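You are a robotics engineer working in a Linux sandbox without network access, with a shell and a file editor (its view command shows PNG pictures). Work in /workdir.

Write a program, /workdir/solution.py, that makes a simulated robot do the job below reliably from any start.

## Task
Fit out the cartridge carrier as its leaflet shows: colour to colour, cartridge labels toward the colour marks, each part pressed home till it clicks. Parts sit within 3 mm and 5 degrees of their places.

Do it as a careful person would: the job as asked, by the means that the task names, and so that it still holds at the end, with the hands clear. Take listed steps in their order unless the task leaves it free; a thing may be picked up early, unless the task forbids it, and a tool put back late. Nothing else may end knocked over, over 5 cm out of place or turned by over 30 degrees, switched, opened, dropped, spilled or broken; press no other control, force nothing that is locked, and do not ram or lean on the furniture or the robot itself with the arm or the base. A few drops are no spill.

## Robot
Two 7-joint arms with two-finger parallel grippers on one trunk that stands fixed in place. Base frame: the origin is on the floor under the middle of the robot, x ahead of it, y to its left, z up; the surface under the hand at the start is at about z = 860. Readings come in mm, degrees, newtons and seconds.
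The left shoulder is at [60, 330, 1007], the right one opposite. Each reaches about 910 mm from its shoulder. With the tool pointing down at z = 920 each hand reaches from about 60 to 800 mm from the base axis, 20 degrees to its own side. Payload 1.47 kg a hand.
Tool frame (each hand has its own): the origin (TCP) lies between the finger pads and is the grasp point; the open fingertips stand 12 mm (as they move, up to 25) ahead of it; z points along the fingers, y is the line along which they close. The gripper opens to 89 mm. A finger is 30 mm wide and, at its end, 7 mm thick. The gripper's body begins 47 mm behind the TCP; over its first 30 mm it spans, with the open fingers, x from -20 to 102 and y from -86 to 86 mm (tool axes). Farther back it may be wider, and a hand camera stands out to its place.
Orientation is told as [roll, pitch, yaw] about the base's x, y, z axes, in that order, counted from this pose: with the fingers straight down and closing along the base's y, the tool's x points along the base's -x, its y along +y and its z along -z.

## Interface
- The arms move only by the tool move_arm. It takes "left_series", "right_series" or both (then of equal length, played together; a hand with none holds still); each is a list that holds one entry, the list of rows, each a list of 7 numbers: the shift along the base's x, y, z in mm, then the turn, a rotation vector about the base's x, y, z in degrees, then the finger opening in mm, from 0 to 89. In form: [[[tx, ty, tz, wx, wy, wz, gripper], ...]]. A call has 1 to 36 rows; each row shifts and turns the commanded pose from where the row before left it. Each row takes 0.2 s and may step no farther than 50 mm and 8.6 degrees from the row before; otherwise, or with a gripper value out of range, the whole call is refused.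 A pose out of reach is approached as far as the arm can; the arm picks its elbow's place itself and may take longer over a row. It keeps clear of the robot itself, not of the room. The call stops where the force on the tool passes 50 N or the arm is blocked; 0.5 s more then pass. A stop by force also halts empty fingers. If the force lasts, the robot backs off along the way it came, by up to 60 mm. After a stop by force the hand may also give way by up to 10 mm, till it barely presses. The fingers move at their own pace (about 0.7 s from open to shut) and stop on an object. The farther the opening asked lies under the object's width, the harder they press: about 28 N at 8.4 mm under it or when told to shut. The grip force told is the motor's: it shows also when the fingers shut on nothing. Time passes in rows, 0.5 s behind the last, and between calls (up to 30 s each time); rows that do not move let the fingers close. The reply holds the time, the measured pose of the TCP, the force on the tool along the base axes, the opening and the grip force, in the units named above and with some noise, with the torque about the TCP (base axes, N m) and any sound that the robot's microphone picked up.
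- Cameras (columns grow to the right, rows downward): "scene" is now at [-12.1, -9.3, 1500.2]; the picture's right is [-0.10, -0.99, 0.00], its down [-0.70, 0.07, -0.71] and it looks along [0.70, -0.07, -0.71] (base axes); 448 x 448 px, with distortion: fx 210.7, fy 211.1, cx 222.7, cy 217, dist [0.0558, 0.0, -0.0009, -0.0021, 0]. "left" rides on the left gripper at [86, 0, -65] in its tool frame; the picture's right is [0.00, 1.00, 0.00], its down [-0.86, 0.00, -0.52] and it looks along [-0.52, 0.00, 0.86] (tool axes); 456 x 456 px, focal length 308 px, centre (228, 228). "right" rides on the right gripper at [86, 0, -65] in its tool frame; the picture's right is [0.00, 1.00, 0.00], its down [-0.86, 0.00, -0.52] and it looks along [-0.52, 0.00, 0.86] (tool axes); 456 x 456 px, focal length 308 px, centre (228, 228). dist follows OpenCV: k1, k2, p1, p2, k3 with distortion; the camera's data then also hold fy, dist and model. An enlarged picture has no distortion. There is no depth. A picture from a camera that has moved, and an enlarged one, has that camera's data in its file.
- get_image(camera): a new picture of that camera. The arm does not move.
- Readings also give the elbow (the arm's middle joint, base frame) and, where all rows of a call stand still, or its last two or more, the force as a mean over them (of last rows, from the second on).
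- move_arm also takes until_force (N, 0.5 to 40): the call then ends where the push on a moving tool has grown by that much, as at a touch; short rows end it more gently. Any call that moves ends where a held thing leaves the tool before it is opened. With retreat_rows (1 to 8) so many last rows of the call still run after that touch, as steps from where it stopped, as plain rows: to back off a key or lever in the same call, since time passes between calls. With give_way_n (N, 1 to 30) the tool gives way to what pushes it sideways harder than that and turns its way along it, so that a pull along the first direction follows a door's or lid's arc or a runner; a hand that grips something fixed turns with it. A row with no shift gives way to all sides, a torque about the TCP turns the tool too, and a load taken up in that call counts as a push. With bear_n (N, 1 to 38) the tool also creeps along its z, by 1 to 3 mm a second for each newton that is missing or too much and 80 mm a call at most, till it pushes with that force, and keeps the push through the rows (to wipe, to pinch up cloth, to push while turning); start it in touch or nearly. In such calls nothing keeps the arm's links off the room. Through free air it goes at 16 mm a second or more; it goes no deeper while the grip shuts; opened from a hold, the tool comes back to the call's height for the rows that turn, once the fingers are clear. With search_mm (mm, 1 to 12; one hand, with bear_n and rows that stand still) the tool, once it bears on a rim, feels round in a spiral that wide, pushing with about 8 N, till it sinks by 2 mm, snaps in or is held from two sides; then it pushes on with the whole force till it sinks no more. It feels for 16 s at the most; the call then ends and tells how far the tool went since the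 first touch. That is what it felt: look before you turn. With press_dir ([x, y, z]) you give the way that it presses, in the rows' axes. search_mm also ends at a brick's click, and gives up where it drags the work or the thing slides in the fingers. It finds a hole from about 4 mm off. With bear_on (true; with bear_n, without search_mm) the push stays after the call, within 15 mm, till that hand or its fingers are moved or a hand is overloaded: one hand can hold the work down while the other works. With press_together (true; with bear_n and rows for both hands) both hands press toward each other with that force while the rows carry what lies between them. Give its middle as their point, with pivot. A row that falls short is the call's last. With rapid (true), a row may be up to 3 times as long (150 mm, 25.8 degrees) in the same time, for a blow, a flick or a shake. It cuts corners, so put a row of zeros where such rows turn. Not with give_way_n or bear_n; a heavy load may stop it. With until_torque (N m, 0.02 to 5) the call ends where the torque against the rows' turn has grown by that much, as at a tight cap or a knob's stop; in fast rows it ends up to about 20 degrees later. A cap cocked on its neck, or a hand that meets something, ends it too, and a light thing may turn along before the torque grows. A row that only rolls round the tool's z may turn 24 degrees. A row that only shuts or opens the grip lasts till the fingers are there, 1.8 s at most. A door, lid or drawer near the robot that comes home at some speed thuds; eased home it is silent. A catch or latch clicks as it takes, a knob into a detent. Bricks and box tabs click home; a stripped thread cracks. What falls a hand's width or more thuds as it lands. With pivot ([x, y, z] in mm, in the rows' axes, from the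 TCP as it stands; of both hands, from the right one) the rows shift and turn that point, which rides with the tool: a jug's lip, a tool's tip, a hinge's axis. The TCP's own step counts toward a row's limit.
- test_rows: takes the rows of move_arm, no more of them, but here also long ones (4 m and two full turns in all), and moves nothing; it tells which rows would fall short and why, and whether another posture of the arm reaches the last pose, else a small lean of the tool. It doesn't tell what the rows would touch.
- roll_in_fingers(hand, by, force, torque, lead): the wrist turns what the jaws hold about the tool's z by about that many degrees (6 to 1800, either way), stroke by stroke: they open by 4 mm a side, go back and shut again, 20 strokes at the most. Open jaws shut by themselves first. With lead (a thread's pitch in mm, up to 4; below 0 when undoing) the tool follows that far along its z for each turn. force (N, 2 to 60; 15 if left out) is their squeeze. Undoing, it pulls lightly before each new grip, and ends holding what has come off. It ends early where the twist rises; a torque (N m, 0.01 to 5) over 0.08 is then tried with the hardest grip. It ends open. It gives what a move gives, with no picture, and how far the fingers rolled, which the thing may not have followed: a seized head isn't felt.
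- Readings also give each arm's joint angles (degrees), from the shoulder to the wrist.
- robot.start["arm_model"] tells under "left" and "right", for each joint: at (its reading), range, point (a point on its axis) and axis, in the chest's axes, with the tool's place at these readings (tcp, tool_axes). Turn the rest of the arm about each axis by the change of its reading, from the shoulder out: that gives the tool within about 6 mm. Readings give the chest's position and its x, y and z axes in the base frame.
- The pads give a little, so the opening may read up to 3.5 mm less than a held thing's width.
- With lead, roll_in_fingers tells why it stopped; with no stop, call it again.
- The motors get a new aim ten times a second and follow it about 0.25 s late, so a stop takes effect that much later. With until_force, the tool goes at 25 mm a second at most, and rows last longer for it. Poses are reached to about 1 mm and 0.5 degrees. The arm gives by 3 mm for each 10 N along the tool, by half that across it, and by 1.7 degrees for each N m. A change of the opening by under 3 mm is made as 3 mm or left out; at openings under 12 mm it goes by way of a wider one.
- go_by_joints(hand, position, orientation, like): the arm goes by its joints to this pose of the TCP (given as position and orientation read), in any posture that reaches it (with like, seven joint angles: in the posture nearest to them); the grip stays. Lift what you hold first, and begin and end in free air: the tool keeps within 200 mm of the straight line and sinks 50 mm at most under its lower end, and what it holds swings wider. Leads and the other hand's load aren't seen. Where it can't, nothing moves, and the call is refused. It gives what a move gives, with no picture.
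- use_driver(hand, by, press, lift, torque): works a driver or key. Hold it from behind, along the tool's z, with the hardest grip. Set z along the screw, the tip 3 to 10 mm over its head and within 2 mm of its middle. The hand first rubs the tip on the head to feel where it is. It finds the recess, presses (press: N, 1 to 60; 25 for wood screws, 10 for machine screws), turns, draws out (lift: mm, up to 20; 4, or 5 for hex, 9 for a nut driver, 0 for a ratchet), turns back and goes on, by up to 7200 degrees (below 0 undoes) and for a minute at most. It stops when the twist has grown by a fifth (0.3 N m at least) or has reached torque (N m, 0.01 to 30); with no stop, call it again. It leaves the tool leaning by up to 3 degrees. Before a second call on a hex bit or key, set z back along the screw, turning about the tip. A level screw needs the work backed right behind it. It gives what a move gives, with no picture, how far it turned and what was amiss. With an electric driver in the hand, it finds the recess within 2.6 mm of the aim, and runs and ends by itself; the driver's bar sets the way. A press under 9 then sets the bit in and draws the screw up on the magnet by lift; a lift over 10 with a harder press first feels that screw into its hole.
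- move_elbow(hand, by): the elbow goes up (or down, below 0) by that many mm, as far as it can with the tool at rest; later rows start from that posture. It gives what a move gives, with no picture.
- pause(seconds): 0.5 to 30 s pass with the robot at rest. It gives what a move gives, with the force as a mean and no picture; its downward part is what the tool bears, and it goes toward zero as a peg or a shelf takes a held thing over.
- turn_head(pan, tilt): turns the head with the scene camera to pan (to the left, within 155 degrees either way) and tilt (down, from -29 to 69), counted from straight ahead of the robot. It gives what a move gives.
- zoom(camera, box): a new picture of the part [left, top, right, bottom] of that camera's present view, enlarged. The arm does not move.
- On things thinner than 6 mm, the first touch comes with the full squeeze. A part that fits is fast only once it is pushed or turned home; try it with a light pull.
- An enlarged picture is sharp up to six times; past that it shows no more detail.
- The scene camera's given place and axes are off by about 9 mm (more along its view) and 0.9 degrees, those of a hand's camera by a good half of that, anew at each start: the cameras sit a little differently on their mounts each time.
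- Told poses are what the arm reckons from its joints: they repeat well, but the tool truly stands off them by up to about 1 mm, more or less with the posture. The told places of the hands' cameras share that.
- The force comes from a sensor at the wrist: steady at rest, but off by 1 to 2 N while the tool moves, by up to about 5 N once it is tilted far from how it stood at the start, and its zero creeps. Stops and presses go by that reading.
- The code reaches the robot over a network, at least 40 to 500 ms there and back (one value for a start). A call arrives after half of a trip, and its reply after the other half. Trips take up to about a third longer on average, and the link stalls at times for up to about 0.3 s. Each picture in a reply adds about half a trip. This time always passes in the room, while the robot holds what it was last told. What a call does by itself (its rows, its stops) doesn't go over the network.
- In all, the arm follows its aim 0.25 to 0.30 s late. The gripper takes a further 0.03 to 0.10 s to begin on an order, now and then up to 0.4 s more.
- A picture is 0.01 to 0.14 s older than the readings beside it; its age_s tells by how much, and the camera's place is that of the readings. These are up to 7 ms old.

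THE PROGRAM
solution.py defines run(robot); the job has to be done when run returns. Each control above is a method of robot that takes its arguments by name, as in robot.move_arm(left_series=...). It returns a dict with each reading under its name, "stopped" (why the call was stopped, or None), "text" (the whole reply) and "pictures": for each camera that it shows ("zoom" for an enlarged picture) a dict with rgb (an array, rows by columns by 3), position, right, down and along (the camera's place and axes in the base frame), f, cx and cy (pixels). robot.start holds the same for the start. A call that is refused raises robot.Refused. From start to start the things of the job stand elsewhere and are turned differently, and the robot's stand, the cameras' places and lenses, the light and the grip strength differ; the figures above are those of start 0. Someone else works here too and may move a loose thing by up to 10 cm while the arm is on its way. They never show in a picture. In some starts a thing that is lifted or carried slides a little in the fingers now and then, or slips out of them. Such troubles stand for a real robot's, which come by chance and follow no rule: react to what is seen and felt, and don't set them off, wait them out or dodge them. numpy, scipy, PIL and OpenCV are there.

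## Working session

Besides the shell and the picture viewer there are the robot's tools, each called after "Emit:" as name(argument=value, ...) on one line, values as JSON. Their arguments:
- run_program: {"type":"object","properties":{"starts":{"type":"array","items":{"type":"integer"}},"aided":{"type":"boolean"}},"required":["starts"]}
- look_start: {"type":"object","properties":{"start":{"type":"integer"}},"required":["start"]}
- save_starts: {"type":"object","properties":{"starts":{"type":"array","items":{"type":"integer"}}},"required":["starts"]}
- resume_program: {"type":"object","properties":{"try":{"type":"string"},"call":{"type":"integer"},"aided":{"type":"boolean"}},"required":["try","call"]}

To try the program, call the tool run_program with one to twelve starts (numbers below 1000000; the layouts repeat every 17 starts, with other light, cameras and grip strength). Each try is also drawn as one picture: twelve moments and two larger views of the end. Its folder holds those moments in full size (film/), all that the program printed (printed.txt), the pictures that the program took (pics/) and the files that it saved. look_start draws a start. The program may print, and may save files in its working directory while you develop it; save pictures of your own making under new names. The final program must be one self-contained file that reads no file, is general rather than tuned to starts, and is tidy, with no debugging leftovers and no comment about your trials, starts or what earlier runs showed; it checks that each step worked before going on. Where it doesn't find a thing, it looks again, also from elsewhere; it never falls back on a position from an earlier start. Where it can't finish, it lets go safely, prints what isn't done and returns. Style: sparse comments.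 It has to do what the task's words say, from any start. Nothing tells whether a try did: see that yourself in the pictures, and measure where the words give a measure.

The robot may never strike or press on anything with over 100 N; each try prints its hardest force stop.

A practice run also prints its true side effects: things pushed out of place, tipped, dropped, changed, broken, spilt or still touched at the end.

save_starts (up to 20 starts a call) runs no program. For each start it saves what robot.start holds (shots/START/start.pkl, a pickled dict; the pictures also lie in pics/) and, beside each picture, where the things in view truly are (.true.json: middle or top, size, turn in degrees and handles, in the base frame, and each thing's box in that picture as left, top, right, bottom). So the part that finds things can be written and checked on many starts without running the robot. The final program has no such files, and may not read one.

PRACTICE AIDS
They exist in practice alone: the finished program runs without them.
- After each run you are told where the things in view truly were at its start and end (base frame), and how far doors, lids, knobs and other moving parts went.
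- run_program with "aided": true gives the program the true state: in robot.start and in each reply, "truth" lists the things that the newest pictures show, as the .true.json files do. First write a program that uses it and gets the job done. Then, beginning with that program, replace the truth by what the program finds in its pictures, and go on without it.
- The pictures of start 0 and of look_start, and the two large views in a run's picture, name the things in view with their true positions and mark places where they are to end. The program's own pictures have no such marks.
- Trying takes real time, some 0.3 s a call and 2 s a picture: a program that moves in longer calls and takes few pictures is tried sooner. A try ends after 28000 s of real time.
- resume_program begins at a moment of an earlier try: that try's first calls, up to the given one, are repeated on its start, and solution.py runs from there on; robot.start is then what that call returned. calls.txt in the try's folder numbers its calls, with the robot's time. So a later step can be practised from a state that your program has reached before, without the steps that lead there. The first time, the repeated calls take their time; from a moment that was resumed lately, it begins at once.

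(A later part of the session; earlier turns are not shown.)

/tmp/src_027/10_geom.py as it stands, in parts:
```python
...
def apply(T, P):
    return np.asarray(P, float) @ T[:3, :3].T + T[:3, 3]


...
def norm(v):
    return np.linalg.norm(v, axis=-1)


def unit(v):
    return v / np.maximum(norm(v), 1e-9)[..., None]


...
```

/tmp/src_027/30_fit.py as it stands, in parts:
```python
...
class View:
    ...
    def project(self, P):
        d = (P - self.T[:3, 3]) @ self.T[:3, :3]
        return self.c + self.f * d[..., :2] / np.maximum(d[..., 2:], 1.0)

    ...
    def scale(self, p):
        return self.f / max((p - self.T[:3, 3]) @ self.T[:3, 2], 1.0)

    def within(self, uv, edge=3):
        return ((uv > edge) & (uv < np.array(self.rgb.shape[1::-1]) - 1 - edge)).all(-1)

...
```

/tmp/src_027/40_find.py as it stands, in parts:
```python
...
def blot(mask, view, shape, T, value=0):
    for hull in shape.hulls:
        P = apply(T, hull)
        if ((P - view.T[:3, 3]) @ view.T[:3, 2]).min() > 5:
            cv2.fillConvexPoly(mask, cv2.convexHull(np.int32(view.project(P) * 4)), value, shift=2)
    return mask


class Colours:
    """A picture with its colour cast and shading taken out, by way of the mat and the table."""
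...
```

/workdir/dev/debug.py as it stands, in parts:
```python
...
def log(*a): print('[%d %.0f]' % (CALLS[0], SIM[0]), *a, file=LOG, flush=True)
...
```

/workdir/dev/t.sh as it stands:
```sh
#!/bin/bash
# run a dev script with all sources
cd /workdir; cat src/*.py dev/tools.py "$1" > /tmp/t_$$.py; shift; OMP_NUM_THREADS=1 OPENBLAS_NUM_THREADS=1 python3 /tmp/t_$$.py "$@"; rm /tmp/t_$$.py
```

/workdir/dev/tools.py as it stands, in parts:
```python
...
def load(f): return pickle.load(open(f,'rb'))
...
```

```bash
cd /workdir; grep -v ' pic [0-9]* [lr]$' runs/028_start84/log.txt | awk '{n=substr($1,2)+0} n>=365 && n<=388' | cut -c1-200; cat src/40_find.py
```

```text
[365 959]    move r {'until_force': 1} [ 566.8 -102.5  936.7] F [-0.3 -0.7  1.3] w 49.9 g 27.9 | stopped in row 3 (right hand): the force on the tool changed by as much as was asked; the commanded pos
[365 959]   PRESS yellow cartridge True off goal [-0.3 -0.5  0.3  0.4 -0.1  0.1]
[366 960]    move r {} [ 567.5 -102.5  936.2] F [ 0.  -0.5  0.1] w 53.9 g 0.1 | 
[367 962]    move r {} [ 566.7 -102.8  994.7] F [ 0.1 -0.4 -0.3] w 53.9 g 0.1 | 
[367 962] locate black connector
[370 968]   recognise -> (0.36, T[ 644.5 -346.3  874.5] z[-0.97, 0.25, -0.05])
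[372 975]   recognise -> (0.24, T[ 644.4 -346.1  873.8] z[-0.96, 0.27, -0.05])
[374 980]   recognise -> (0.37, T[ 644.4 -345.8  873.4] z[-0.96, 0.29, -0.05])
[374 980]   tumbled black connector pic 84 3 1.12 [ 632.3 -342.1  872.7] true-est [-192.3  151.1   -0.7] tilt 94/93
[374 980]   recognise -> (0.36, T[ 644.4 -345.8  873.4] z[-0.96, 0.29, -0.05])
[374 980]   inspect black connector True pic 84 [ 632.3 -342.1  873.4] [-1.0, 0.3, -0.1] true-est [-192.3  151.1   -1.4] tilt 94/93
[374 980] STAGE no place
[374 980] locate black connector
[376 1003]   recognise -> (0.43, T[ 645.  -345.3  874.4] z[-0.96, 0.27, -0.06])
[378 1010]   recognise -> (0.24, T[ 644.3 -346.7  874.6] z[-0.96, 0.28, -0.07])
[380 1016]   recognise -> (0.33, T[ 643.9 -345.7  873. ] z[-0.96, 0.26, -0.04])
[380 1016]   tumbled black connector pic 87 3 1.13 [ 632.  -342.4  872.5] true-est [-192.   151.4   -0.5] tilt 94/94
[380 1016]   recognise -> (0.28, T[ 644.  -345.9  873.3] z[-0.96, 0.28, -0.07])
[380 1016]   inspect black connector True pic 87 [ 632.  -342.4  873.5] [-1.0, 0.3, -0.1] true-est [-192.   151.4   -1.5] tilt 94/93
[380 1016]   choose_place -> (T[ 612.  -257.9  895.5] z[-0.05, -0.17, -0.98], [ 0.3  0.4 -0.1  1.5 -0.1  1.3  0.5], [ 605.5 -260.5  867. ])
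[380 1016] pick <shift black connector right w13 o22 at [ 638.6 -339.7  895.5] lean 10 yaw 163>
[388 1049] put_down <shift black connector right w13 o22 at [ 638.6 -339.7  895.5] lean 10 yaw 163> T[ 612.  -257.9  895.5] z[-0.05, -0.17, -0.98] [ 0.3  0.4 -0.1  1.5 -0.1  1.3  0.5] [ 605.5 -260.5  


# ---------------------------------------------------------------- finding the parts

MAT_TINT, TABLE_TINT = np.float32([-0.267, -0.163]), np.float32([0.07, -0.13])
HUES = {'pink': (332, 26, 0.35), 'blue': (210, 22, 0.35), 'yellow': (60, 17, 0.42), 'amber': (40, 10, 0.42),
        'orange': (14, 14, 0.45)}


def off_board(P):
    """How far points, in the carrier's axes, lie outside the board."""
    return (np.abs(P[..., :2] - BOARD) - BOARD_SIZE).max(-1)


def apart(tints, tint):
    return np.hypot(tints[..., 0] - tint[0], tints[..., 1] - tint[1])


def blot(mask, view, shape, T, value=0):
    for hull in shape.hulls:
        P = apply(T, hull)
        if ((P - view.T[:3, 3]) @ view.T[:3, 2]).min() > 5:
            cv2.fillConvexPoly(mask, cv2.convexHull(np.int32(view.project(P) * 4)), value, shift=2)
    return mask


class Colours:
    """A picture with its colour cast and shading taken out, by way of the mat and the table."""

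    def __init__(self, view, carrier):
        size = view.rgb.shape[:2]
        uv = np.stack(np.meshgrid(np.arange(0, size[1], 2), np.arange(0, size[0], 2)), -1) + 0.5
        spots = [apply(inverse(carrier), view.on_plane(uv, carrier[2, 3] + z)) for z in (TABLE_TOP, 3.5)]
        low, high = (cv2.resize(np.float32(off_board(P)), size[::-1]) for P in spots)
        mat, table = np.maximum(low, high) < -5, np.minimum(low, high) > 1.5
        self.rim = ~(mat | table)
        on_table = (spots[0][..., 0] < 235) & (apply(carrier, spots[0])[..., 0] > NEAR_EDGE)
        self.carrier, self.shown = carrier, cv2.resize(np.uint8(on_table), size[::-1])
        self.open = self.shown.copy()
        for shape, T in ((fingers(view.opening), view.tool), (CARRIER, carrier), (NEST, carrier)):
            blot(self.open, view, shape, T)
        log = np.log(view.img + 8)
        tint = log[..., ::2] - log[..., 1:2]
        off = tint - np.where(mat[..., None], MAT_TINT, TABLE_TINT)
        cast = np.zeros(2, np.float32)
        for limit in (0.3, 0.15, 0.08):
            ground = (self.open > 0) & ~self.rim & (apart(off, cast) < limit) & (view.img[..., 1] > 20)
            if ground.sum() > 300:
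                cast = np.median(off[ground][::7], 0)
        tint -= cast
        spread = 20 * view.scale(view.on_plane(np.array(size[::-1]) / 2, carrier[2, 3])) / 8
        lit = np.dstack([view.img[..., 1] / np.where(mat, 1, 1.33), np.ones(size)]) * (ground[..., None] + 1e-4)
        lit = cv2.GaussianBlur(cv2.resize(lit, None, fx=1 / 8, fy=1 / 8, interpolation=cv2.INTER_AREA), (0, 0), spread)
        self.tone = np.float32(view.img[..., 1] / cv2.resize(lit[..., 0] / lit[..., 1] + 1, size[::-1]))
        self.hsv = cv2.cvtColor(np.float32(view.img / np.exp([cast[0], 0, cast[1]])), cv2.COLOR_RGB2HSV)
        plain = apart(tint, (0, 0))
        like_ground = np.minimum(apart(tint, MAT_TINT), apart(tint, TABLE_TINT) + 0.1 * (high < -20))
        self.neutral = np.minimum((like_ground - plain) / 0.09, (0.22 - plain) / 0.06)
        self.neutral[view.img.min(2) > 235] = 1
        self.cloth = (tint[..., 0] < -0.25) & (np.abs(tint[..., 1] + 0.08) < 0.22) & (np.minimum(low, high) > 8)
        self.glare = (self.tone > 1.55) & (self.hsv[..., 1] < 0.45)
        self.maps = {}

    def like(self, colour):
        """From 1 where the picture has this colour to -1 where it has not."""
        if colour not in self.maps:
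            h, s, v = np.moveaxis(self.hsv, 2, 0)
            dark = np.minimum((0.55 - self.tone) / 0.15, (0.3 * v + 8 - s * v) / 4)
            if colour in HUES:
                hue, width, least = HUES[colour]
                least = least * np.clip(1.5 - 0.45 * self.tone, 0.55, 1)
                m = np.minimum((width - np.abs((h - hue + 180) % 360 - 180)) / 3, (s - least) / 0.08)
                m = np.minimum(m, (v - 12) / 10)
            else:
                dim = np.minimum(dark, 0.7) if colour == 'black' else np.minimum((0.7 - self.tone) / 0.15, 0)
                m = np.maximum(self.neutral, dim)
            if colour == 'white':
                bright = np.minimum((self.tone - 1.5) / 0.25, np.maximum(self.neutral + 0.7, self.tone - 1.9))
                m = np.maximum(bright, np.minimum(np.maximum(m, 1.6 - 2 * self.tone), 0.15))
            self.maps[colour] = np.int8(np.clip(m, -1, 1) * 100)
        return self.maps[colour] * np.float32(0.01)

    def known(self, colour, view, others):
        """Where the picture can tell whether there is a loose thing of this colour."""
        mask = self.open * (~self.rim if colour in ('black', 'grey') else True)
        for shape, T in others:
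            blot(mask, view, shape, T)
        mask = cv2.erode(mask, np.ones((3, 3), np.uint8)).astype(np.float32)
        return mask * ~(self.glare & (self.like(colour) < 0)) if colour in HUES else mask

    def anywhere(self, colour, view, others):
        """Known and like for the whole of a part, also where it lies before things that look different."""
        dark, pale = colour in ('black', 'amber'), colour in ('grey', 'white')
        alike = [None, colour] + ['black', 'amber', 'grey', 'white'] * (dark or pale)
        mask, like = self.shown * (~self.rim if dark or pale else True), self.like(colour)
        for shape, T in [(fingers(view.opening), view.tool), (CARRIER, self.carrier), (NEST, self.carrier), *others]:
            if shape.colour in alike and not (dark and shape is CARRIER):
                blot(mask, view, shape, T)
        if dark:
            black = np.where(self.open, self.like('black'), np.clip((0.5 - self.tone) / 0.15, -1, 1))
            like = black if colour == 'black' else np.maximum(like, black)
        mask = cv2.erode(mask, np.ones((3, 3), np.uint8)).astype(np.float32)
        return mask, like * mask


def stencil(hulls, half, ring):
    """Weights that sum a colour inside an outline and in a ring round it."""
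    fine = np.zeros((6 * half + 3,) * 2, np.uint8)
    for uv in hulls:
        cv2.fillConvexPoly(fine, cv2.convexHull(np.int32(((uv + half) * 3 + 1) * 4)), 255, shift=2)
    inside = cv2.resize(fine, (2 * half + 1,) * 2, interpolation=cv2.INTER_AREA).astype(np.float32)
    around = cv2.dilate(inside, cv2.getStructuringElement(cv2.MORPH_ELLIPSE, (2 * ring + 1,) * 2)) - inside
    return inside / max(inside.sum(), 1), around / max(around.sum(), 1)


def sight_board(view, height):
    """How well the green board shows in the head camera's picture, and its pose."""
    res, half = 6, 62
    grid = square(np.arange(-50, 1250, res), np.arange(-800, 800, res), height)
    uv = view.project(grid)
    tint = sample(np.log(view.img[..., ::2] + 8) - np.log(view.img[..., 1:2] + 8), uv)
    table = np.median(tint[view.within(uv) & (norm(grid - [480, 0, height]) < 420) & (grid[..., 0] > 240)], 0)
    green = np.clip(2 - apart(tint - table, MAT_TINT - TABLE_TINT) / 0.1, 0, 1) * view.within(uv)
    found = []
    for yaw in range(-90, 90, 2):
        corners = np.where(CORNERS[::2, :2], 1, -1) * BOARD_SIZE @ turn(Z, yaw)[:2, :2].T
        inside, around = stencil([corners / res], half, 4)
        _, score, _, at = cv2.minMaxLoc(cv2.matchTemplate(np.float32(green), inside - around, cv2.TM_CCORR))
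        found.append((score, frame(turn(Z, yaw), grid[at[1] + half, at[0] + half])))
    return max(found, key=first)


class Finder:
    """Seeks one part in a few pictures, among the other things that are known to be there."""

    def __init__(self, part, views, others):
        self.part, self.views, self.others = part, views, others
        self.known = [v.colours.known(part.colour, v, others) for v in views]
        self.like = [v.colours.like(part.colour) * k for v, k in zip(views, self.known)]

    def glimpses(self, level):
        """Places and radii of the patches of colour that may be the part, the likeliest first."""
        a, b, c = np.sort(self.part.size)
        usual, found = b * c * (0.75 if self.part.kind == 'connector' else 1.1), []
        for v, like in zip(self.views, self.like):
            mask = cv2.morphologyEx(np.uint8(like > 0.25), cv2.MORPH_OPEN, np.ones((3, 3), np.uint8))
            _, _, stats, centres = cv2.connectedComponentsWithStats(mask)
            for (_, _, w, h, area), uv in zip(stats[1:], centres[1:]):
                p = v.on_plane(uv, level + a / 2)
                k = v.scale(p)
                if 0.12 < area / k ** 2 / usual < 9 and k > 0.4:
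                    found.append((abs(np.log(area / k ** 2 / usual)), p, np.clip(max(w, h) / k / 2, 0.5 * c, 70)))
        places = []
        for _, p, radius in sorted(found, key=lambda t: t[0]):
            if all(norm(p - q) > 0.7 * r for q, r in places):
                places.append((p, radius))
        return places[:8]

    def match(self, near, radius, levels):
        """Resting poses whose outlines best cover the part's colour within radius of near."""
        part = self.part
        res = 0.8 if part.small else 1.6
        reach, half = int(radius / res), int((0.62 * norm(part.size) + 5) / res)
        steps = np.arange(-reach - half, reach + half + 1) * res
        grid = square(steps)
        pitch = 3 if part.kind == 'bar' else 15 if part.small else 10
        found = []
        for level, rest in [(z, R) for z in levels for R in part.rests]:
            origin = np.r_[near[:2], level - ((part.shape.corners - part.middle) @ rest[2]).min()]
            patches, weight = [], 0.25
            for v, known, like in zip(self.views, self.known, self.like):
                uv = v.project(origin + grid)
                k, m = (sample(img, uv) * v.within(uv) for img in (known, like))
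                patches.append((v.T[:3, 3] - origin, m, np.maximum(m, 0)))
                weight = weight + np.abs(cv2.blur(k, (half, half))[half:-half, half:-half]) ** 0.5
            for yaw in range(0, 180 if part.kind != 'connector' else 360 if rest[2, 2] < 0.9 else 1, pitch):
                R = turn(Z, yaw) @ rest
                solids = [(h - part.middle) @ R.T for h in part.face.hulls]
                total = 0
                for eye, m, positive in patches:
                    flat = [(eye[:2] + (P - eye)[:, :2] * eye[2] / (eye[2] - P[:, 2:])) / res for P in solids]
                    inside, around = stencil(flat, half, 3)
                    total = total + (cv2.matchTemplate(m, inside, cv2.TM_CCORR)
                                     - cv2.matchTemplate(positive, around, cv2.TM_CCORR))
                _, score, _, at = cv2.minMaxLoc(total / weight)
                found.append((score, frame(R, origin + np.r_[(np.array(at) - reach) * res, 0] - R @ part.middle)))
        return sorted(found, key=first, reverse=True)

    def cover(self, T):
        """How well the part's colour fills its outline at this pose and keeps within it."""
        part, total, weight, tones = self.part, 0.0, 0.25, []
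        for v, known, like in zip(self.views, self.known, self.like):
            inside = blot(np.zeros(known.shape, np.uint8), v, part.face, T, 1)
            ring = 2 * int((2.4 if part.small else 4.8) * v.scale(T[:3, 3]) + 0.5) + 1
            around, inside = cv2.dilate(inside, np.ones((ring, ring), np.uint8)) > inside, inside > 0
            if inside.any() and around.any():
                share, seen = v.within(v.project(apply(T, part.face.corners))).mean(), known[inside].mean()
                total += share * (like[inside].mean() - np.maximum(like[around], 0).mean())
                weight += share * seen ** 0.5
                if share * seen > 0.3:
                    tones.append(np.percentile(v.colours.tone[inside & (known > 0)], 65))
        # Black and grey differ in brightness, judged where they glare least.
        wrong = {'black': 1, 'grey': -1}.get(part.colour, 0) * np.log(min(tones, default=0.78) / 0.78)
        return total / weight - (np.clip(wrong + 0.15, 0, 0.6) if part.colour in ('black', 'grey') else 0)

    def detail(self, T):
        """Evidence from edges, nipple and holes, which tells a part from its flipped twin."""
        part, total = self.part, 0.0
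        for v in self.views:
            O = v.outline(part.shape, T, self.others)
            if len(O):
                total += (edge_rows(v, O, T, 0.7)[2] - 0.3).sum() / len(part.shape.edges) * 2
            if part.kind == 'cartridge':
                P = apply(T, [[NIPPLE, 0, z] for z in (47, 49, 51)])
                P += 3.6 * unit(v.T[:3, 3] - P)
                uv = v.project(P[v.clear(P, [(part.face, T), *self.others])])[:, None]
                if len(uv):
                    pale = np.minimum(sample(v.colours.like('grey'), uv), sample(v.colours.tone, uv) * 2 - 2)
                    total += 0.05 * (pale.clip(-1, 1) + sample(v.colours.like('white'), uv)).sum()
            if part.kind == 'head':
                P = apply(T, square([-8, 8], [-15, 0, 15], 16.2).reshape(-1, 3))
                uv = v.project(P[v.clear(P, [(part.shape, T), *self.others])])[:, None]
                if len(uv):
                    total += 0.02 * sample(v.colours.like('amber'), uv).sum()
            if part.kind == 'bar':
                P = part.centre(T) + 6 * Z + np.outer([-67, 67], T[:3, 1])
                uv = v.project(P[v.clear(P, self.others)])[:, None]
                if len(uv):
                    total += 0.2 * (0.6 - sample(v.colours.like('white'), uv)).sum() * np.sign(abs(T[2, 2]) - 0.7)
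        return total / len(self.views)

    def snap(self, T):
        """The pose slid and turned on the ground to where its edges show best."""
        part, middle, tries = self.part, self.part.centre(T), []
        reach = 2 if part.small else 5
        slides = square(np.linspace(-reach, reach, 9)).reshape(-1, 3)
        seen = [(v, O[::len(O) // 120 + 1], k, v.softened(0.5 * k)) for v in self.views
                for O, k in [(v.outline(part.shape, T, self.others), v.scale(middle) * reach / 5)] if len(O) > 8]
        for yaw in np.linspace(-1, 1, 11) * min(500 / part.size.max(), 15):
            U = frame(turn(Z, yaw), middle - turn(Z, yaw) @ middle) @ T
            edges = [norm(contrast(v, img, O, U, slides, 0.8 * k)) for v, O, k, img in seen]
            score = sum(np.minimum(edge / 0.4, 1).mean(1) for edge in edges) / len(self.views)
            score = score - norm(slides) / reach / 30 - abs(yaw) / 500
            tries.append((score.max(), shifted(U, slides[score.argmax()])))
        return max(tries, key=first)[1]

    def settle(self, T):
        part, paired, T = self.part, len(self.views) > 1, self.snap(T)
        sigma = [3, 3, 2, 4, 4, 6] if paired else [3, 3, 0.3, 1, 1, 6]
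        T = fit(part.shape, T, self.views, sigma, self.others, (2.5, 2.5, 1.5, 1.5, 0.8, 0.8))[0]
        twins = [part.flipped(T, R) for R in part.flips]
        lowest = np.array([apply(U, part.shape.corners)[:, 2].min() for U in twins])
        detail, T = max(((self.detail(U), U) for U, z in zip(twins, lowest) if z > lowest.max() - 4), key=first)
        T = fit(part.shape, T, self.views, sigma, self.others, (1, 1, 0.6, 0.5))[0]
        return self.cover(T) + 0.8 * detail, T

    def recognise(self, near, radius, levels):
        """The part's best pose near a place, with a score that is over 0.5 for a good match."""
        part, guesses = self.part, []
        for score, T in self.match(near, radius, levels):
            along = (T[:3, :3] * np.array([U[:3, :3] for _, U in guesses]).reshape(-1, 3, 3)).sum(1)
            alike = along[:, 2] > 0.85 if part.kind == 'connector' else np.abs(along).min(1) > 0.9
            alike = [a and norm(part.centre(T) - part.centre(U)) < 8 for a, (_, U) in zip(alike, guesses)]
            if score > 0.1 and len(guesses) < 4 and not any(alike) and (not guesses or score > guesses[0][0] - 0.2):
                guesses.append((score, T))
        return max((self.settle(T) for _, T in guesses), key=first, default=(-1.0, None))


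class Sight:
    """A picture made ready for trying many poses: its edges by their direction, and how high known things reach."""
    WAYS = np.array([(np.cos(t), np.sin(t)) for t in np.arange(8) * np.pi / 8])

    def __init__(self, view, like, others, near):
        self.view, self.like, self.scale, self.maps = view, like, view.scale(near), None
        eye, size = view.T[:3, 3], len(like)
        ends = view.on_plane(square(np.arange(1, size, 3))[..., :2].reshape(-1, 2), near[2] - 100)
        share = np.min([shape.entry(apply(inverse(T), eye), apply(inverse(T), ends))
                        for shape, T in [(fingers(view.opening), view.tool), *others]], 0)
        top = np.float32(eye[2] + share * (ends[:, 2] - eye[2])).reshape(size // 3, -1)
        self.top = cv2.resize(top, like.shape, interpolation=cv2.INTER_NEAREST)
        dy, dx = np.gradient(view.softened(0.3 * self.scale), axis=(0, 1))
        step = np.array([norm(dx * s - dy * c) for c, s in self.WAYS]) * (4.5 * self.scale + 15)
        step *= step > 0.9 * step.max(0)
        expected = np.zeros(step.shape, np.uint8)
        for shape, T in others:
            uv, n = view.normals(view.outline(shape, T, others), T)
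            for i, way in zip(*np.nonzero(np.abs(n @ self.WAYS.T) < 0.43)):
                cv2.circle(expected[way], np.int32(uv[i] + 0.5).tolist(), int(1.3 * self.scale + 1), 1, -1)
        self.edges = np.float32(np.minimum(step, 1) * (1 - 0.6 * expected))

    def widen(self, mm):
        r = max(int(mm * self.scale), 1)
        disc = cv2.getStructuringElement(cv2.MORPH_ELLIPSE, (2 * r + 1,) * 2)
        self.maps = np.array([cv2.GaussianBlur(cv2.dilate(e, disc), (0, 0), r / 2) for e in self.edges])

    def support(self, E, R, p):
        """How well the picture bears out the edges E, and the colour beside them, at each of these poses."""
        view = self.view
        A = np.float32(view.T[:3, :3].T @ R).transpose(0, 2, 1)
        c = np.float32((p - view.T[:3, 3]) @ view.T[:3, :3])[:, None]

        def seen(points):
            P = points @ A + c
            ray = P[..., :2] / P[..., 2:]
            u, v = np.moveaxis(np.clip(np.int32(ray * view.f + view.c + 0.5), 0, len(self.top) - 1), -1, 0)
            over = np.float32(R[:, 2]) @ points.T + p[:, 2:] - self.top[v, u]
            return ray, u, v, (over > -1) & (np.minimum(u, v) > 0) & (np.maximum(u, v) < len(self.top) - 1)

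        eye = -(c @ A.transpose(0, 2, 1))[:, 0]
        f1, f2 = (eye @ n.T > (E[:, :3] * n).sum(1) for n in (E[:, 6:9], E[:, 9:12]))
        weight = (f1 ^ f2) + 0.5 * (f1 & f2)
        ray, u, v, shown = seen(E[:, :3])
        D = E[:, 3:6] @ A
        D = D[..., :2] - ray * D[..., 2:]
        way = np.int32(np.arctan2(D[..., 1], D[..., 0]) * (8 / np.pi) + 8.5) & 7
        edges = ((self.maps[way, v, u] - 0.3) * weight * shown).sum(1) / weight.sum(1)
        _, u, v, shown = seen(E[:, :3] - 1.5 * (E[:, 6:9] + E[:, 9:12]))
        return edges + 0.5 * (self.like[v, u] * shown).mean(1)


class Tumbled(Finder):
    """Seeks a part that has fallen, and may lie at any angle against or on other things."""
    CUBE = Rotation.create_group('O').as_matrix()

    def __init__(self, part, views, others):
        self.part, self.views, self.carrier = part, views, views[0].colours.carrier
        self.others = others + [(NEST, self.carrier)]
        self.known, self.like = zip(*[v.colours.anywhere(part.colour, v, others) for v in views])
        E = part.shape.edges
        E = E[norm(E[:, 6:9] - E[:, 9:12]) > 0.1]
        self.edges = np.float32(E[np.int32(np.linspace(0, len(E) - 1, 90))] - np.r_[part.middle, [0] * 10])
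        self.random = np.random.default_rng(0)
        self.sights = self.corner = self.low = self.high = None

    def map_ground(self, near):
        """The heights round a place, once with their steps drawn in and once drawn out."""
        self.corner = near[:2] - 250
        grid = apply(inverse(self.carrier), square(*(c + np.arange(500) for c in self.corner)))
        relief = np.float32(self.carrier[2, 3] + TABLE_TOP * (off_board(grid) > 0))
        for hull in sorted((apply(T, h) for s, T in self.others for h in s.hulls), key=lambda h: h[:, 2].max()):
            outline = cv2.convexHull(np.int32((hull[:, :2] - self.corner) * 4))
            cv2.fillConvexPoly(relief, outline, hull[:, 2].max(), shift=2)
        self.low, self.high = cv2.erode(relief, np.ones((3, 3))), cv2.dilate(relief, np.ones((5, 5)))

    def heights(self, relief, R, p):
        P = self.edges[:, :3] @ np.float32(R).transpose(0, 2, 1) + np.float32(p)[:, None]
        i = np.clip(np.int32(P[..., :2] - self.corner + 0.5), 0, 499)
        return P[..., 2] - relief[i[..., 1], i[..., 0]]

    def merit(self, R, p):
        """Scores for turns R about middles p, lower where the part would be sunk into things or afloat."""
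        if len(p) > 2000:
            return np.r_[self.merit(R[:2000], p[:2000]), self.merit(R[2000:], p[2000:])]
        sunk = np.clip(-self.heights(self.low, R, p) / 3 - 0.3, 0, 1).mean(1)
        afloat = np.maximum(self.heights(self.high, R, p).min(1) - 2, 0)
        return np.mean([s.support(self.edges, R, p) for s in self.sights], 0) - 1.5 * sunk - afloat / 20

    def dropped(self, R, p):
        h = np.sort(self.heights(self.low, R, p))
        return R, p - np.outer(h[np.arange(len(h)), self.random.geometric(0.15, len(h)) % h.shape[1]], Z)

    def scattered(self, p, far):
        n, random = len(p), self.random
        tilt = random.normal(size=(n, 3)) * random.choice([0, 30], (n, 1)) * (random.random((n, 3)) < 0.5)
        R = turn(Z, random.uniform(0, 360, (n, 1))) @ random.choice(self.CUBE, n) @ turn(tilt)
        return self.dropped(R, p + random.uniform(-far, far, (n, 3)))

    def climb(self, R, p, mm, keep):
        """So many of the best poses, improved by random steps of about mm, the best first."""
        for sight in self.sights:
            sight.widen(mm)
        score, random = self.merit(R, p), self.random
        best = np.argsort(-score)[:keep]
        R, p, score = R[best], p[best], score[best]
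        for _ in range(40):
            x = random.normal(0, mm, (keep, 6)) * (random.random((keep, 6)) < 0.5) * random.uniform(0.3, 1.7, (keep, 1))
            S, q = turn(x[:, 3:], 120 / self.part.size.max()) @ R, p + x[:, :3]
            new = self.merit(S, q)
            better = new > score
            R[better], p[better], score[better] = S[better], q[better], new[better]
        return R[np.argsort(-score)], p[np.argsort(-score)]

    def recognise(self, near, radius, levels):
        part, near = self.part, np.r_[near[:2], min(levels) + 20]
        self.sights = [Sight(v, like, self.others, near) for v, like in zip(self.views, self.like)]
        self.map_ground(near)
        R, p = self.scattered(np.tile(near, (24000, 1)), radius)
        for mm, fresh in ((3, 150), (2.2, 60)):
            R, p = self.climb(R, p, mm, 500)
            twins = (R[:30, None] @ self.CUBE).reshape(-1, 3, 3), np.repeat(p[:30], 24, 0)
            groups = (R[:100], p[:100]), twins, self.dropped(*twins), self.scattered(np.repeat(p[:100], fresh, 0), 8)
            R, p = map(np.concatenate, zip(*groups))
        for mm, keep in ((1.6, 400), (1.1, 80), (0.7, 30)):
            R, p = self.climb(R, p, mm, keep)
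        best = frame(R[0], p[0] - R[0] @ part.middle)
        twins = [part.flipped(best, F) for F in HALF_TURNS + part.rests[1:] * (part.kind == 'bar')]
        return max((self.judge(T, min(levels)) for T in twins), key=first)

    def judge(self, T, ground):
        """A score that is over 0.6 for a good match, and the pose as fitted."""
        part = self.part
        T = fit(part.shape, T, self.views, [1, 1, 1, 3, 3, 3], self.others, (1.2, 1.2, 0.8, 0.8))[0]
        under = max(ground - 3 - apply(T, part.shape.corners)[:, 2].min(), 0)
        return self.merit(T[None, :3, :3], part.centre(T)[None])[0] + 0.8 * self.detail(T) - under / 20, T
```

```bash
cd /workdir; sed -n 60,102p src/45_bench.py; cat dev/show2.py; cat dev/tools.py
```

```text
        xs, ys = np.arange(-360, 220, 5), np.arange(-620, 620, 5)
        grid = apply(self.carrier, np.stack(np.meshgrid(xs, ys, [4], indexing='ij'), -1)[:, :, 0])
        seen = teal = 0
        for v in views:
            uv = v.project(grid)
            k = sample(v.colours.open, uv) * v.within(uv)
            seen, teal = seen + k, teal + k * sample(np.uint8(v.colours.cloth), uv)
        count, labels, stats, _ = cv2.connectedComponentsWithStats(np.uint8(teal > 0.4 * seen))
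        self.cloths = []
        for i in [i for i in range(1, count) if stats[i, 4] > 80]:
            corners = cv2.convexHull(cv2.findNonZero(np.uint8(labels == i)))
            hull, boxes = cv2.fillConvexPoly(np.zeros(labels.shape, np.uint8), corners, 1), []
            for top, inset in ((20, 1), (55, 11)):
                inner = cv2.erode(hull, np.ones((inset, inset), np.uint8))
                for j in range(0, len(xs), 4):
                    y = ys[inner[j:j + 4].any(0)]
                    if len(y):
                        boxes.append((xs[j] - 5, xs[j] + 20, y[0] - 6, y[-1] + 6, TABLE_TOP, top))
            self.cloths.append(Shape(boxes, step=4))

    def search(self, part, views, finder=Finder, likely=()):
        """Scores and poses of whatever may be the part in these pictures, the likeliest first."""
        found, places = [], finder(part, views, self.others(part)).glimpses(self.table + 3)
        if finder is Tumbled:
            places = [(p, 45) for p in likely] + [(p, radius + 25) for p, radius in places[:3]]
        for p, radius in places:
            rays = [unit(v.T[:3, 3] - p) for v in views]
            rank = [v.scale(p) * v.clear(p[None] + 5 * Z, [(CARRIER, self.carrier)] * (finder is Finder))[0]
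                    * (0.4 if ray[2] > 0.975 else 1) for v, ray in zip(views, rays)]
            use = [views[i] for i in np.argsort(rank)[::-1][:3] if rank[i] > 0]
            if use and all(score < 0.72 for score, _ in found):
                score, T = finder(part, use, self.around(p, part)).recognise(p, radius, self.levels(p, 12))
                score -= np.clip(off_board(apply(inverse(self.carrier), p)) / 1000 - 0.05, 0, 0.2)
                found.append((score - 0.2 * (finder is Tumbled), T))
        return sorted((t for t in found if t[0] > 0.22), key=first, reverse=True)

    def take_stock(self, views):
        loose = [p for p in self.parts if not p.seated]
        for part in loose:
            part.T = None
        loose.sort(key=lambda p: (p.kind == 'connector', p.colour in ('black', 'grey'), -p.size[0] * p.size[1]))
        for part in loose:
            part.T = next((T for _, T in self.search(part, views)), None)
ims=[]
for s in sys.argv[1:]:
    run,i=s.split(':'); v=VV(run,int(i)); im=v.rgb[:,:,::-1].copy(); cv2.putText(im,s[-9:],(5,20),0,0.6,(0,255,255),2); ims.append(cv2.resize(im,(400,400),interpolation=cv2.INTER_AREA))
mont(ims,'/workdir/m.png',3)
import pickle, glob, sys, json, time
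np.set_printoptions(suppress=True, precision=2, linewidth=200)
def load(f): return pickle.load(open(f,'rb'))
def draw(view, items, scale=2, others=()):
    im = cv2.resize(view.rgb[:,:,::-1], None, fx=scale, fy=scale, interpolation=cv2.INTER_CUBIC)
    for shape,T in items:
        O = view.outline(shape,T,[o for o in list(items)+list(others) if o[1] is not T])
        for u in (view.project(apply(T,O[:,:3]))+0.5)*scale-0.5:
            cv2.circle(im,(int(u[0]*16),int(u[1]*16)),16,(255,255,0),-1,cv2.LINE_AA,4)
    return im
sys.path.insert(0,'/workdir/dev')
from mont import mont
class Fake:
    def __init__(s, n=0): s.start=load(f'/workdir/shots/{n}/start.pkl')
def V(f, M=None):
    p=load(f); return View(p,p['hand'],np.eye(4) if M is None else M[p['hand']],p['width'])
def truth(s):
    T={}
    for c in ('scene','left','right'):
        for t in json.load(open(f'/workdir/shots/{s}/pics/000_{c}.true.json'))['things']: T.setdefault(t['name'],t)
    return T
def tname(p): return {'head':'print head','sensor':'strip sensor','bar':'clamp bar'}.get(p.kind) or (p.colour+(' tube connector' if p.kind=='connector' else ' cartridge'))
def VV(run, i):
    p=load(f'/workdir/runs/{run}/v{i:03d}.pkl'); v=View(p,p['hand'],p['mount'],p['width']); v.p=p; return v
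def bench_of(v):
    b=Bench(v.p['carrier'])
    for q in b.parts: q.T,q.seated=v.p['parts'][q.name]
    return b
```

```bash
cd /workdir; grep -E 'search|survey' runs/028_start84/log.txt | cut -c1-160 | head -30; dev/t.sh dev/show2.py 028_start84:82 028_start84:83 028_start84:84 028_start84:15 028_start84:16 028_start84:17; grep -n ' pic [0-9]* [lr]$' runs/028_start84/log.txt | head -22 | tr '\n' ' '
```

```text
[28 91] survey
[49 154]   search Finder white bar 0.97 [644 -19 872]
[49 154]   search Finder amber head 0.63 [ 644 -281  874]
[49 154]   search Finder blue cartridge 1.15 [612 146 875]
[49 154]   search Finder pink cartridge 1.25 [572 214 875]
[49 154]   search Finder yellow cartridge 1.29 [470 142 875]
[49 154]   search Finder orange sensor 0.77 [ 485 -289  874]
[49 154]   search Finder black cartridge 0.88 [486 -79 879]
[49 154]   search Finder grey cartridge 1.32 [528  81 875]
[49 154]   search Finder blue connector 0.93 [ 493 -340  871]
[49 154]   search Finder pink connector 0.68 [ 507 -227  874]
[49 154]   search Finder yellow connector 0.87 [478  83 873]
[49 154]   search Finder black connector 0.51 [ 632 -343  871] 0.47 [ 439 -191  873]
[49 154]   search Finder grey connector 
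[49 154]   search Finder amber head 0.63 [ 644 -281  874]
[536 1404]    move r {'bear_n': 11, 'press_dir': [0, 0, -1], 'search_mm': 4} [579.3 -10.2 956.5] F [-0.2 -1.5  1.9] w 12.8 g 28.2 | the right tool went since th
[815 2066]    move r {'bear_n': 11, 'press_dir': [0, 0, -1], 'search_mm': 4} [580.6 -15.9 957.3] F [-0.2  2.1  7.9] w 12.8 g 28.0 | the right tool went since th
[953 2384]    move r {'bear_n': 11, 'press_dir': [0, 0, -1], 'search_mm': 4} [579.9 -10.  957.1] F [-0.3 -1.5  0.8] w 12.8 g 27.8 | the right tool went since th
[1138 2832]    move r {'bear_n': 11, 'press_dir': [0, 0, -1], 'search_mm': 4} [579.9 -15.1 958.2] F [2.  6.9 8.3] w 12.8 g 27.8 | the right tool went since the 
[1168 2894] survey
[1190 2952]   search Finder white bar 0.76 [645 -19 873]
[1190 2952]   search Finder blue connector 0.87 [ 494 -340  872]
[1190 2952]   search Finder pink connector 0.72 [ 509 -227  872]
[1190 2952]   search Finder yellow connector 0.81 [479  84 873]
[1190 2952]   search Finder black connector 0.63 [ 440 -190  872] 0.53 [ 570 -291  879] 0.53 [ 570 -291  879]
[1190 2952]   search Finder grey connector 0.88 [ 570 -291  879]
[1190 2952]   search Finder grey connector 0.88 [ 570 -291  879]
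[1433 3643]    move r {'bear_n': 11, 'press_dir': [0, 0, -1], 'search_mm': 4} [579.8 -96.5 960.3] F [-0.1 -1.3  1. ] w 12.8 g 27.5 | the right tool went since t
2:[6 22]    pic 1 l 3:[8 24]    pic 2 l 9:[11 38]    pic 3 l 11:[14 49]    pic 4 l 14:[20 68]    pic 5 r 15:[22 71]    pic 6 r 18:[25 80]    pic 7 r 20:[28 91]    pic 8 r 25:[30 100]    pic 9 r 26:[32 105]    pic 10 r 27:[34 112]    pic 11 r 28:[36 116]    pic 12 r 29:[38 121]    pic 13 r 30:[41 133]    pic 14 l 31:[43 138]    pic 15 l 32:[45 145]    pic 16 l 33:[47 149]    pic 17 l 34:[49 154]    pic 18 l 69:[52 187]    pic 19 r 71:[54 193]    pic 20 r 75:[56 198]    pic 21 r 78:[64 215]    pic 22 r 
```

View /workdir/m.png

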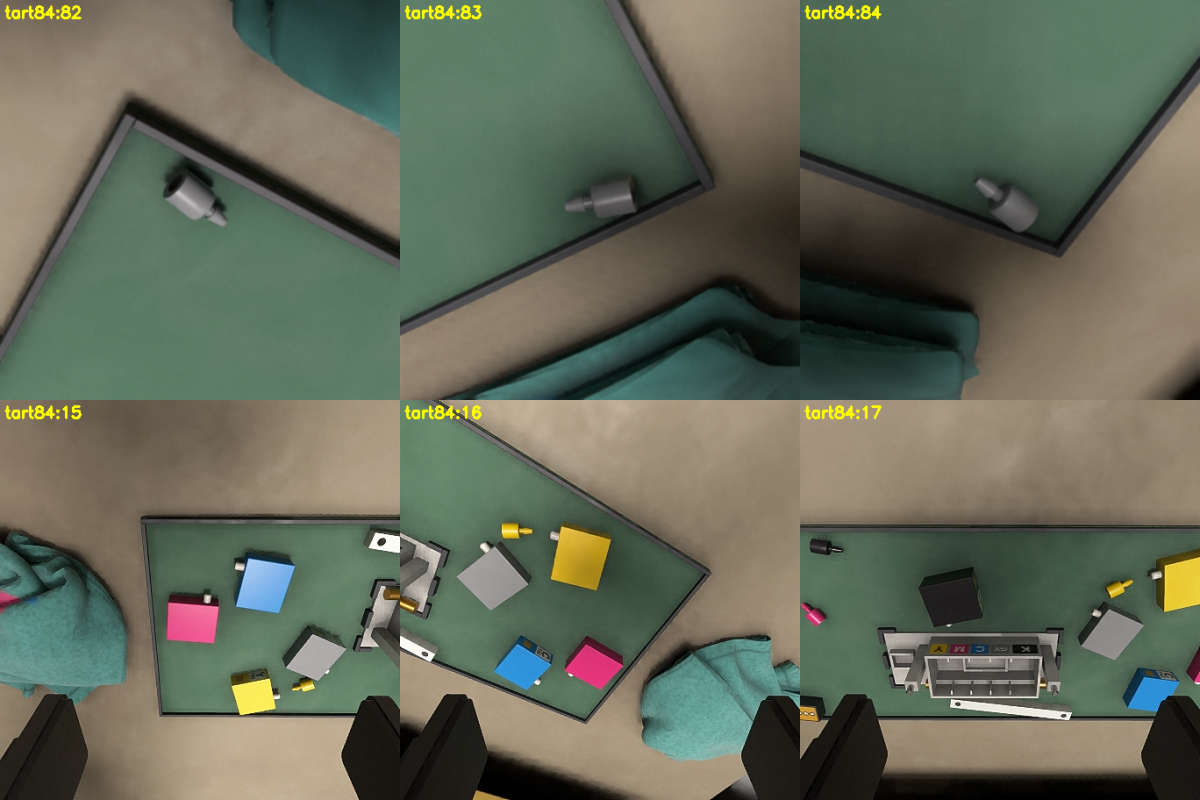

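```bash
cd /workdir; cat > dev/tone.py <<'EOF'
import os
half=int(sys.argv[1]); rows=[]
runs=sorted(glob.glob('/workdir/runs/02[0-8]_*')+glob.glob('/workdir/runs/01[57]_*'))
for d in runs[half::2]:
    run=os.path.basename(d); n=len(glob.glob(d+'/v*.pkl'))
    for i in range(9,n):
        try: p=load(f'{d}/v{i:03d}.pkl'); nx=load(f'{d}/v{min(i+1,n):03d}.pkl')
        except Exception: continue
        if p.get('load') or not p.get('truth'): continue
        th=p['truth']; th=th.get('things',th) if isinstance(th,dict) else th
        v=None
        for t in th:
            if t['name'].split()[0] not in ('black','grey'): continue
            c=np.array(t['centre']); kind='connector' if 'connector' in t['name'] else 'cartridge'
            if c[2]>900: continue
            src=load(f'{d}/v{19:03d}.pkl') if i<19 else nx
            cand=[T for nm,(T,s) in src['parts'].items() if kind in nm and T is not None and not s]
            part=(connector if kind=='connector' else cartridge)(t['name'].split()[0])
            cand=[T for T in cand if norm(apply(T,Z*part.size[2]/2)-c)<3]
            if not cand: continue
            if v is None: v=View(p,p['hand'],p['mount'],p['width'])
            if not v.within(v.project(apply(cand[0],part.face.corners))).all() or v.scale(c)<0.6: continue
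            if not hasattr(v,'colours') or v.colours is None: v.colours=Colours(v,p['carrier'])
            inside=blot(np.zeros(v.rgb.shape[:2],np.uint8),v,part.face,cand[0],1)>0
            k=inside&(v.colours.open>0)
            if k.sum()<0.6*inside.sum(): continue
            steep=np.degrees(np.arccos(unit(v.T[:3,3]-c)[2]))
            rows.append((run,i,kind,part.colour,v.scale(c),steep,*np.percentile(v.colours.tone[k],[25,40,50,65,80]),c[0],c[1]))
pickle.dump(rows,open(f'/tmp/tone{half}.pkl','wb')); print(len(rows))
EOF
(timeout 560 dev/t.sh dev/tone.py 0 & timeout 560 dev/t.sh dev/tone.py 1; wait) 2>&1 | tail -5
```

```text
1610
1865
```

```bash
cd /workdir; cat > /tmp/ta.py <<'EOF'
import pickle, numpy as np
np.set_printoptions(suppress=True, precision=2, linewidth=200)
R=pickle.load(open('/tmp/tone0.pkl','rb'))+pickle.load(open('/tmp/tone1.pkl','rb'))
for kind in ('connector','cartridge'):
  for close in (0,1):
    for j,pc in ((6,25),(8,50),(9,65),(10,80)):
      out=[]
      for col in ('black','grey'):
        x=np.array([r[j] for r in R if r[2]==kind and r[3]==col and (r[4]>1.8)==close])
        out.append((len(x),np.percentile(x,[0,1,10,50,90,99,100])))
      print(kind,'close' if close else 'far',pc,*out[0],'|',*out[1])
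for r in R:
  if r[0]=='028_start84' and r[2]=='connector' and r[1]<90: print(r[1],r[3],np.array(r[4:]))
EOF
python3 /tmp/ta.py
```

```text
connector far 25 515 [0.1  0.15 0.22 0.28 0.36 0.45 0.46] | 507 [0.3  0.33 0.52 0.73 0.96 1.09 1.35]
connector far 50 515 [0.18 0.26 0.32 0.4  0.52 0.64 0.76] | 507 [0.34 0.63 0.84 1.03 1.17 1.24 1.37]
connector far 65 515 [0.24 0.32 0.37 0.5  0.66 0.8  1.1 ] | 507 [0.52 0.82 1.03 1.17 1.27 1.34 1.41]
connector far 80 515 [0.29 0.38 0.48 0.66 0.85 1.02 1.34] | 507 [0.92 1.01 1.17 1.29 1.38 1.46 1.55]
connector close 25 542 [0.1  0.11 0.16 0.21 0.27 0.34 0.37] | 626 [0.28 0.31 0.39 0.6  0.84 1.   1.07]
connector close 50 542 [0.13 0.17 0.24 0.3  0.36 0.43 0.64] | 626 [0.42 0.51 0.62 0.97 1.12 1.25 1.31]
connector close 65 542 [0.16 0.21 0.29 0.37 0.47 0.67 0.93] | 626 [0.6  0.64 0.83 1.12 1.26 1.37 1.42]
connector close 80 542 [0.22 0.26 0.35 0.5  0.72 0.95 1.24] | 626 [0.66 0.69 0.95 1.24 1.37 1.51 1.68]
cartridge far 25 229 [0.15 0.2  0.26 0.43 0.8  1.27 1.3 ] | 354 [0.42 0.44 0.54 0.97 1.39 1.87 1.94]
cartridge far 50 229 [0.19 0.33 0.41 0.48 1.05 1.4  1.61] | 354 [0.73 0.78 1.26 1.38 1.51 1.98 2.08]
cartridge far 65 229 [0.31 0.39 0.45 0.52 1.28 1.51 1.76] | 354 [1.04 1.22 1.33 1.43 1.58 2.03 2.18]
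cartridge far 80 229 [0.39 0.45 0.51 0.63 1.53 1.82 1.85] | 354 [1.14 1.26 1.36 1.47 1.67 2.1  2.29]
cartridge close 25 349 [0.07 0.1  0.16 0.27 0.48 0.65 1.12] | 353 [0.29 0.37 0.47 0.73 1.21 1.37 1.42]
cartridge close 50 349 [0.2  0.21 0.26 0.39 0.61 1.12 1.42] | 353 [0.43 0.56 0.73 0.93 1.37 1.5  1.56]
cartridge close 65 349 [0.22 0.25 0.3  0.46 0.69 1.35 1.54] | 353 [0.53 0.69 0.85 1.1  1.45 1.61 1.71]
cartridge close 80 349 [0.24 0.27 0.34 0.54 0.85 1.52 1.69] | 353 [0.65 0.75 0.92 1.19 1.54 1.77 1.9 ]
10 grey [   1.2    20.      0.94    1.09    1.18    1.28    1.44  632.   -342.  ]
11 grey [   0.9    45.72    0.88    1.01    1.07    1.21    1.32  632.   -342.  ]
13 grey [   0.73   60.27    0.75    0.84    0.92    1.03    1.22  632.   -342.  ]
19 grey [   2.7    42.06    0.82    1.05    1.18    1.41    1.51  632.   -342.  ]
20 grey [   3.46   20.39    0.6     0.93    1.03    1.16    1.29  632.   -342.  ]
21 grey [   2.7    32.06    0.54    0.86    1.      1.09    1.19  632.   -342.  ]
82 grey [   3.12   30.48    0.37    0.64    0.86    1.11    1.31  632.   -342.  ]
83 grey [   3.15   29.27    0.77    0.88    0.94    1.02    1.11  632.   -342.  ]
84 grey [   3.13   37.04    0.81    0.98    1.06    1.16    1.23  632.   -342.  ]
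85 grey [   3.12   29.4     0.78    0.89    0.96    1.02    1.11  632.   -342.  ]
86 grey [   3.09   29.63    0.69    0.98    1.06    1.22    1.32  632.   -342.  ]
87 grey [   3.11   36.8     0.74    0.99    1.1     1.24    1.35  632.   -342.  ]
88 grey [   2.72   28.9     0.88    1.      1.09    1.22    1.32  632.   -342.  ]
```

```bash
cd /workdir; cat > /tmp/ta.py <<'EOF'
import pickle, numpy as np, itertools, collections
np.set_printoptions(suppress=True, precision=2, linewidth=200)
R=pickle.load(open('/tmp/tone0.pkl','rb'))+pickle.load(open('/tmp/tone1.pkl','rb'))
G=collections.defaultdict(list)
for r in R: G[(r[0],r[2],r[3],round(r[-2]/6),round(r[-1]/6),r[4]>1.8)].append(r)
for kind in ('connector','cartridge'):
 for close in (0,1):
  for name,f in (('min65',lambda g:min(r[9] for r in g)),('gm65',lambda g:np.exp(np.mean(np.log([r[9] for r in g])))),('gm50',lambda g:np.exp(np.mean(np.log([r[8] for r in g])))),('min80',lambda g:min(r[10] for r in g))):
    out=[]
    for col in ('black','grey'):
      x=[]
      for k,g in G.items():
        if k[1]==kind and k[2]==col and k[5]==close:
          for n in (2,3):
            x+=[f(g[i:i+n]) for i in range(len(g)-n+1) if g[i+n-1][1]-g[i][1]<=n+1]
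      out.append((len(x),np.percentile(x,[50,90,99,100] if col=='black' else [0,1,10,50])))
    print(kind,'close' if close else 'far',name,*out[0],'|',*out[1])
EOF
python3 /tmp/ta.py
```

```text
connector far min65 503 [0.42 0.55 0.63 0.75] | 492 [0.83 0.91 1.02 1.13]
connector far gm65 503 [0.51 0.6  0.7  0.91] | 492 [0.9  1.   1.09 1.18]
connector far gm50 503 [0.41 0.49 0.56 0.66] | 492 [0.78 0.83 0.93 1.03]
connector far min80 503 [0.56 0.7  0.85 1.02] | 492 [1.   1.02 1.15 1.26]
connector close min65 448 [0.33 0.39 0.48 0.65] | 579 [0.6  0.63 0.77 1.03]
connector close gm65 448 [0.37 0.43 0.53 0.78] | 579 [0.63 0.72 0.87 1.11]
connector close gm50 448 [0.3  0.34 0.41 0.52] | 579 [0.46 0.53 0.65 0.98]
connector close min80 448 [0.4  0.55 0.66 0.83] | 579 [0.66 0.68 0.86 1.16]
cartridge far min65 197 [0.47 0.52 0.61 0.66] | 386 [1.13 1.22 1.28 1.39]
cartridge far gm65 197 [0.6  0.81 0.86 0.88] | 386 [1.26 1.29 1.35 1.45]
cartridge far gm50 197 [0.54 0.78 0.8  0.81] | 386 [1.07 1.22 1.3  1.4 ]
cartridge far min80 197 [0.55 0.64 0.72 0.73] | 386 [1.18 1.26 1.34 1.44]
cartridge close min65 333 [0.37 0.54 0.7  0.94] | 350 [0.53 0.6  0.8  0.91]
cartridge close gm65 333 [0.45 0.63 0.84 1.2 ] | 350 [0.69 0.75 0.87 1.09]
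cartridge close gm50 333 [0.39 0.55 0.75 1.09] | 350 [0.49 0.61 0.77 0.97]
cartridge close min80 333 [0.42 0.64 0.85 1.04] | 350 [0.65 0.73 0.89 1.01]
```

```bash
cd /workdir; for d in runs/028_*; do echo "== $d"; grep -E 'INJECT|STAGE|SLIP|TROUBLE|choose_shove|pick <[a-z]* [a-z]* conn' $d/log.txt | grep -v 'does not go\|slipped out' | awk '{n=substr($1,2)+0} !(n>430 && n<1190 && FILENAME_==1)' | sed -E -e 's/^\[([0-9]+) [0-9]+\] +/\1 /' -e 's/pick <([a-z]+) ([a-z]+) connector ([lr]).*/\1:\2:\3/' -e 's/choose_shove.*-> \(([a-z]+).*, ([a-z]+ing)\)/SHOVE \1 \2/' -e 's/ +/ /g' -e 's/ part at.*//' -e 's/ connector//' | cut -c1-60 | tr '\n' ';' | cut -c1-1100; echo; done
```

```text
== runs/028_start84
374 STAGE no place;380 shift:black:r;401 stand:black:r;423 fit:black:r;488 fit:black:r;557 fit:black:r;624 fit:black:r;689 fit:black:r;691 TROUBLE in pick it is not where it was;698 fit:black:r;765 fit:black:r;836 fit:black:r;903 fit:black:r;974 fit:black:r;1039 fit:black:r;1106 fit:black:r;1195 STAGE no place;1201 fit:grey:r;1225 STAGE no place;1229 stand:blue:r;1249 fit:blue:r;1275 STAGE no place;1279 stand:pink:r;1298 fit:pink:r;1324 shift:yellow:l;1348 INJECT yellow [-44 -38 6] 8;1353 SHOVE left pinching;1368 shift:yellow:l;1391 stand:yellow:r;1414 fit:yellow:r;

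== runs/028_start85
380 STAGE no place;384 shift:black:r;391 TROUBLE in pick the grip missed;403 stand:black:r;422 fit:black:r;448 STAGE no place;452 shift:grey:r;471 stand:grey:r;490 fit:grey:r;516 shift:blue:r;531 INJECT blue [-67 -22 5] 0;536 stand:blue:l;559 fit:blue:r;590 SHOVE left pinching;605 stand:pink:r;628 fit:pink:r;654 shift:yellow:r;668 INJECT yellow [-67 62 6] 0;673 shift:yellow:r;693 stand:yellow:l;712 fit:yellow:r;

== runs/028_start86
86 SLIP orange sensor stand;409 STAGE no place;413 stand:black:l;436 fit:black:r;445 SLIP black fit;457 SHOVE right rolling;472 shift:pink:r;491 shift:black:r;510 stand:black:r;530 fit:black:r;555 STAGE no place;559 stand:grey:r;582 fit:grey:r;611 shift:blue:r;634 INJECT blue [-49 -50 6] 8;639 stand:blue:l;659 fit:blue:r;686 STAGE no place;690 stand:pink:r;709 fit:pink:r;735 STAGE no place;739 shift:yellow:r;758 stand:yellow:r;777 fit:yellow:r;

== runs/028_start87
401 shift:black:r;424 INJECT black [ 50 -37 6] 4;429 stand:black:r;451 fit:black:r;478 shift:grey:r;501 INJECT grey [55 11 6] 4;506 stand:grey:r;528 fit:grey:r;559 SHOVE right pinching;573 stand:blue:r;592 fit:blue:r;618 STAGE no place;622 shift:pink:l;642 stand:pink:r;661 fit:pink:r;687 STAGE no place;691 stand:yellow:l;714 fit:yellow:r;

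== runs/028_start89
440 shift:black:r;454 INJECT black [-68 -25 6] 0;459 stand:black:r;478 fit:black:r;504 shift:grey:r;518 INJECT grey [-67 32 6] 0;523 shift:grey:l;543 stand:grey:l;562 fit:grey:r;572 SLIP grey fit;585 stand:grey:l;604 fit:grey:r;634 STAGE no place;638 shift:blue:r;657 stand:blue:r;677 fit:blue:r;703 shift:pink:r;726 INJECT pink [ 48 -55 6] 4;731 shift:pink:r;750 stand:pink:l;773 fit:pink:r;801 STAGE no place;805 stand:yellow:r;824 fit:yellow:r;

== runs/028_start91
393 shift:black:r;416 INJECT black [49 17 6] 4;421 shift:black:r;440 stand:black:r;463 fit:black:r;491 shift:grey:r;514 INJECT grey [ 51 -27 6] 4;519 stand:grey:r;541 fit:grey:r;570 STAGE no place;574 shift:blue:r;593 stand:blue:r;612 fit:blue:r;638 shift:pink:r;661 INJECT pink [ 55 -15 6] 4;666 stand:pink:r;688 fit:pink:r;717 STAGE no place;721 shift:yellow:r;740 stand:yellow:r;759 fit:yellow:r;
```

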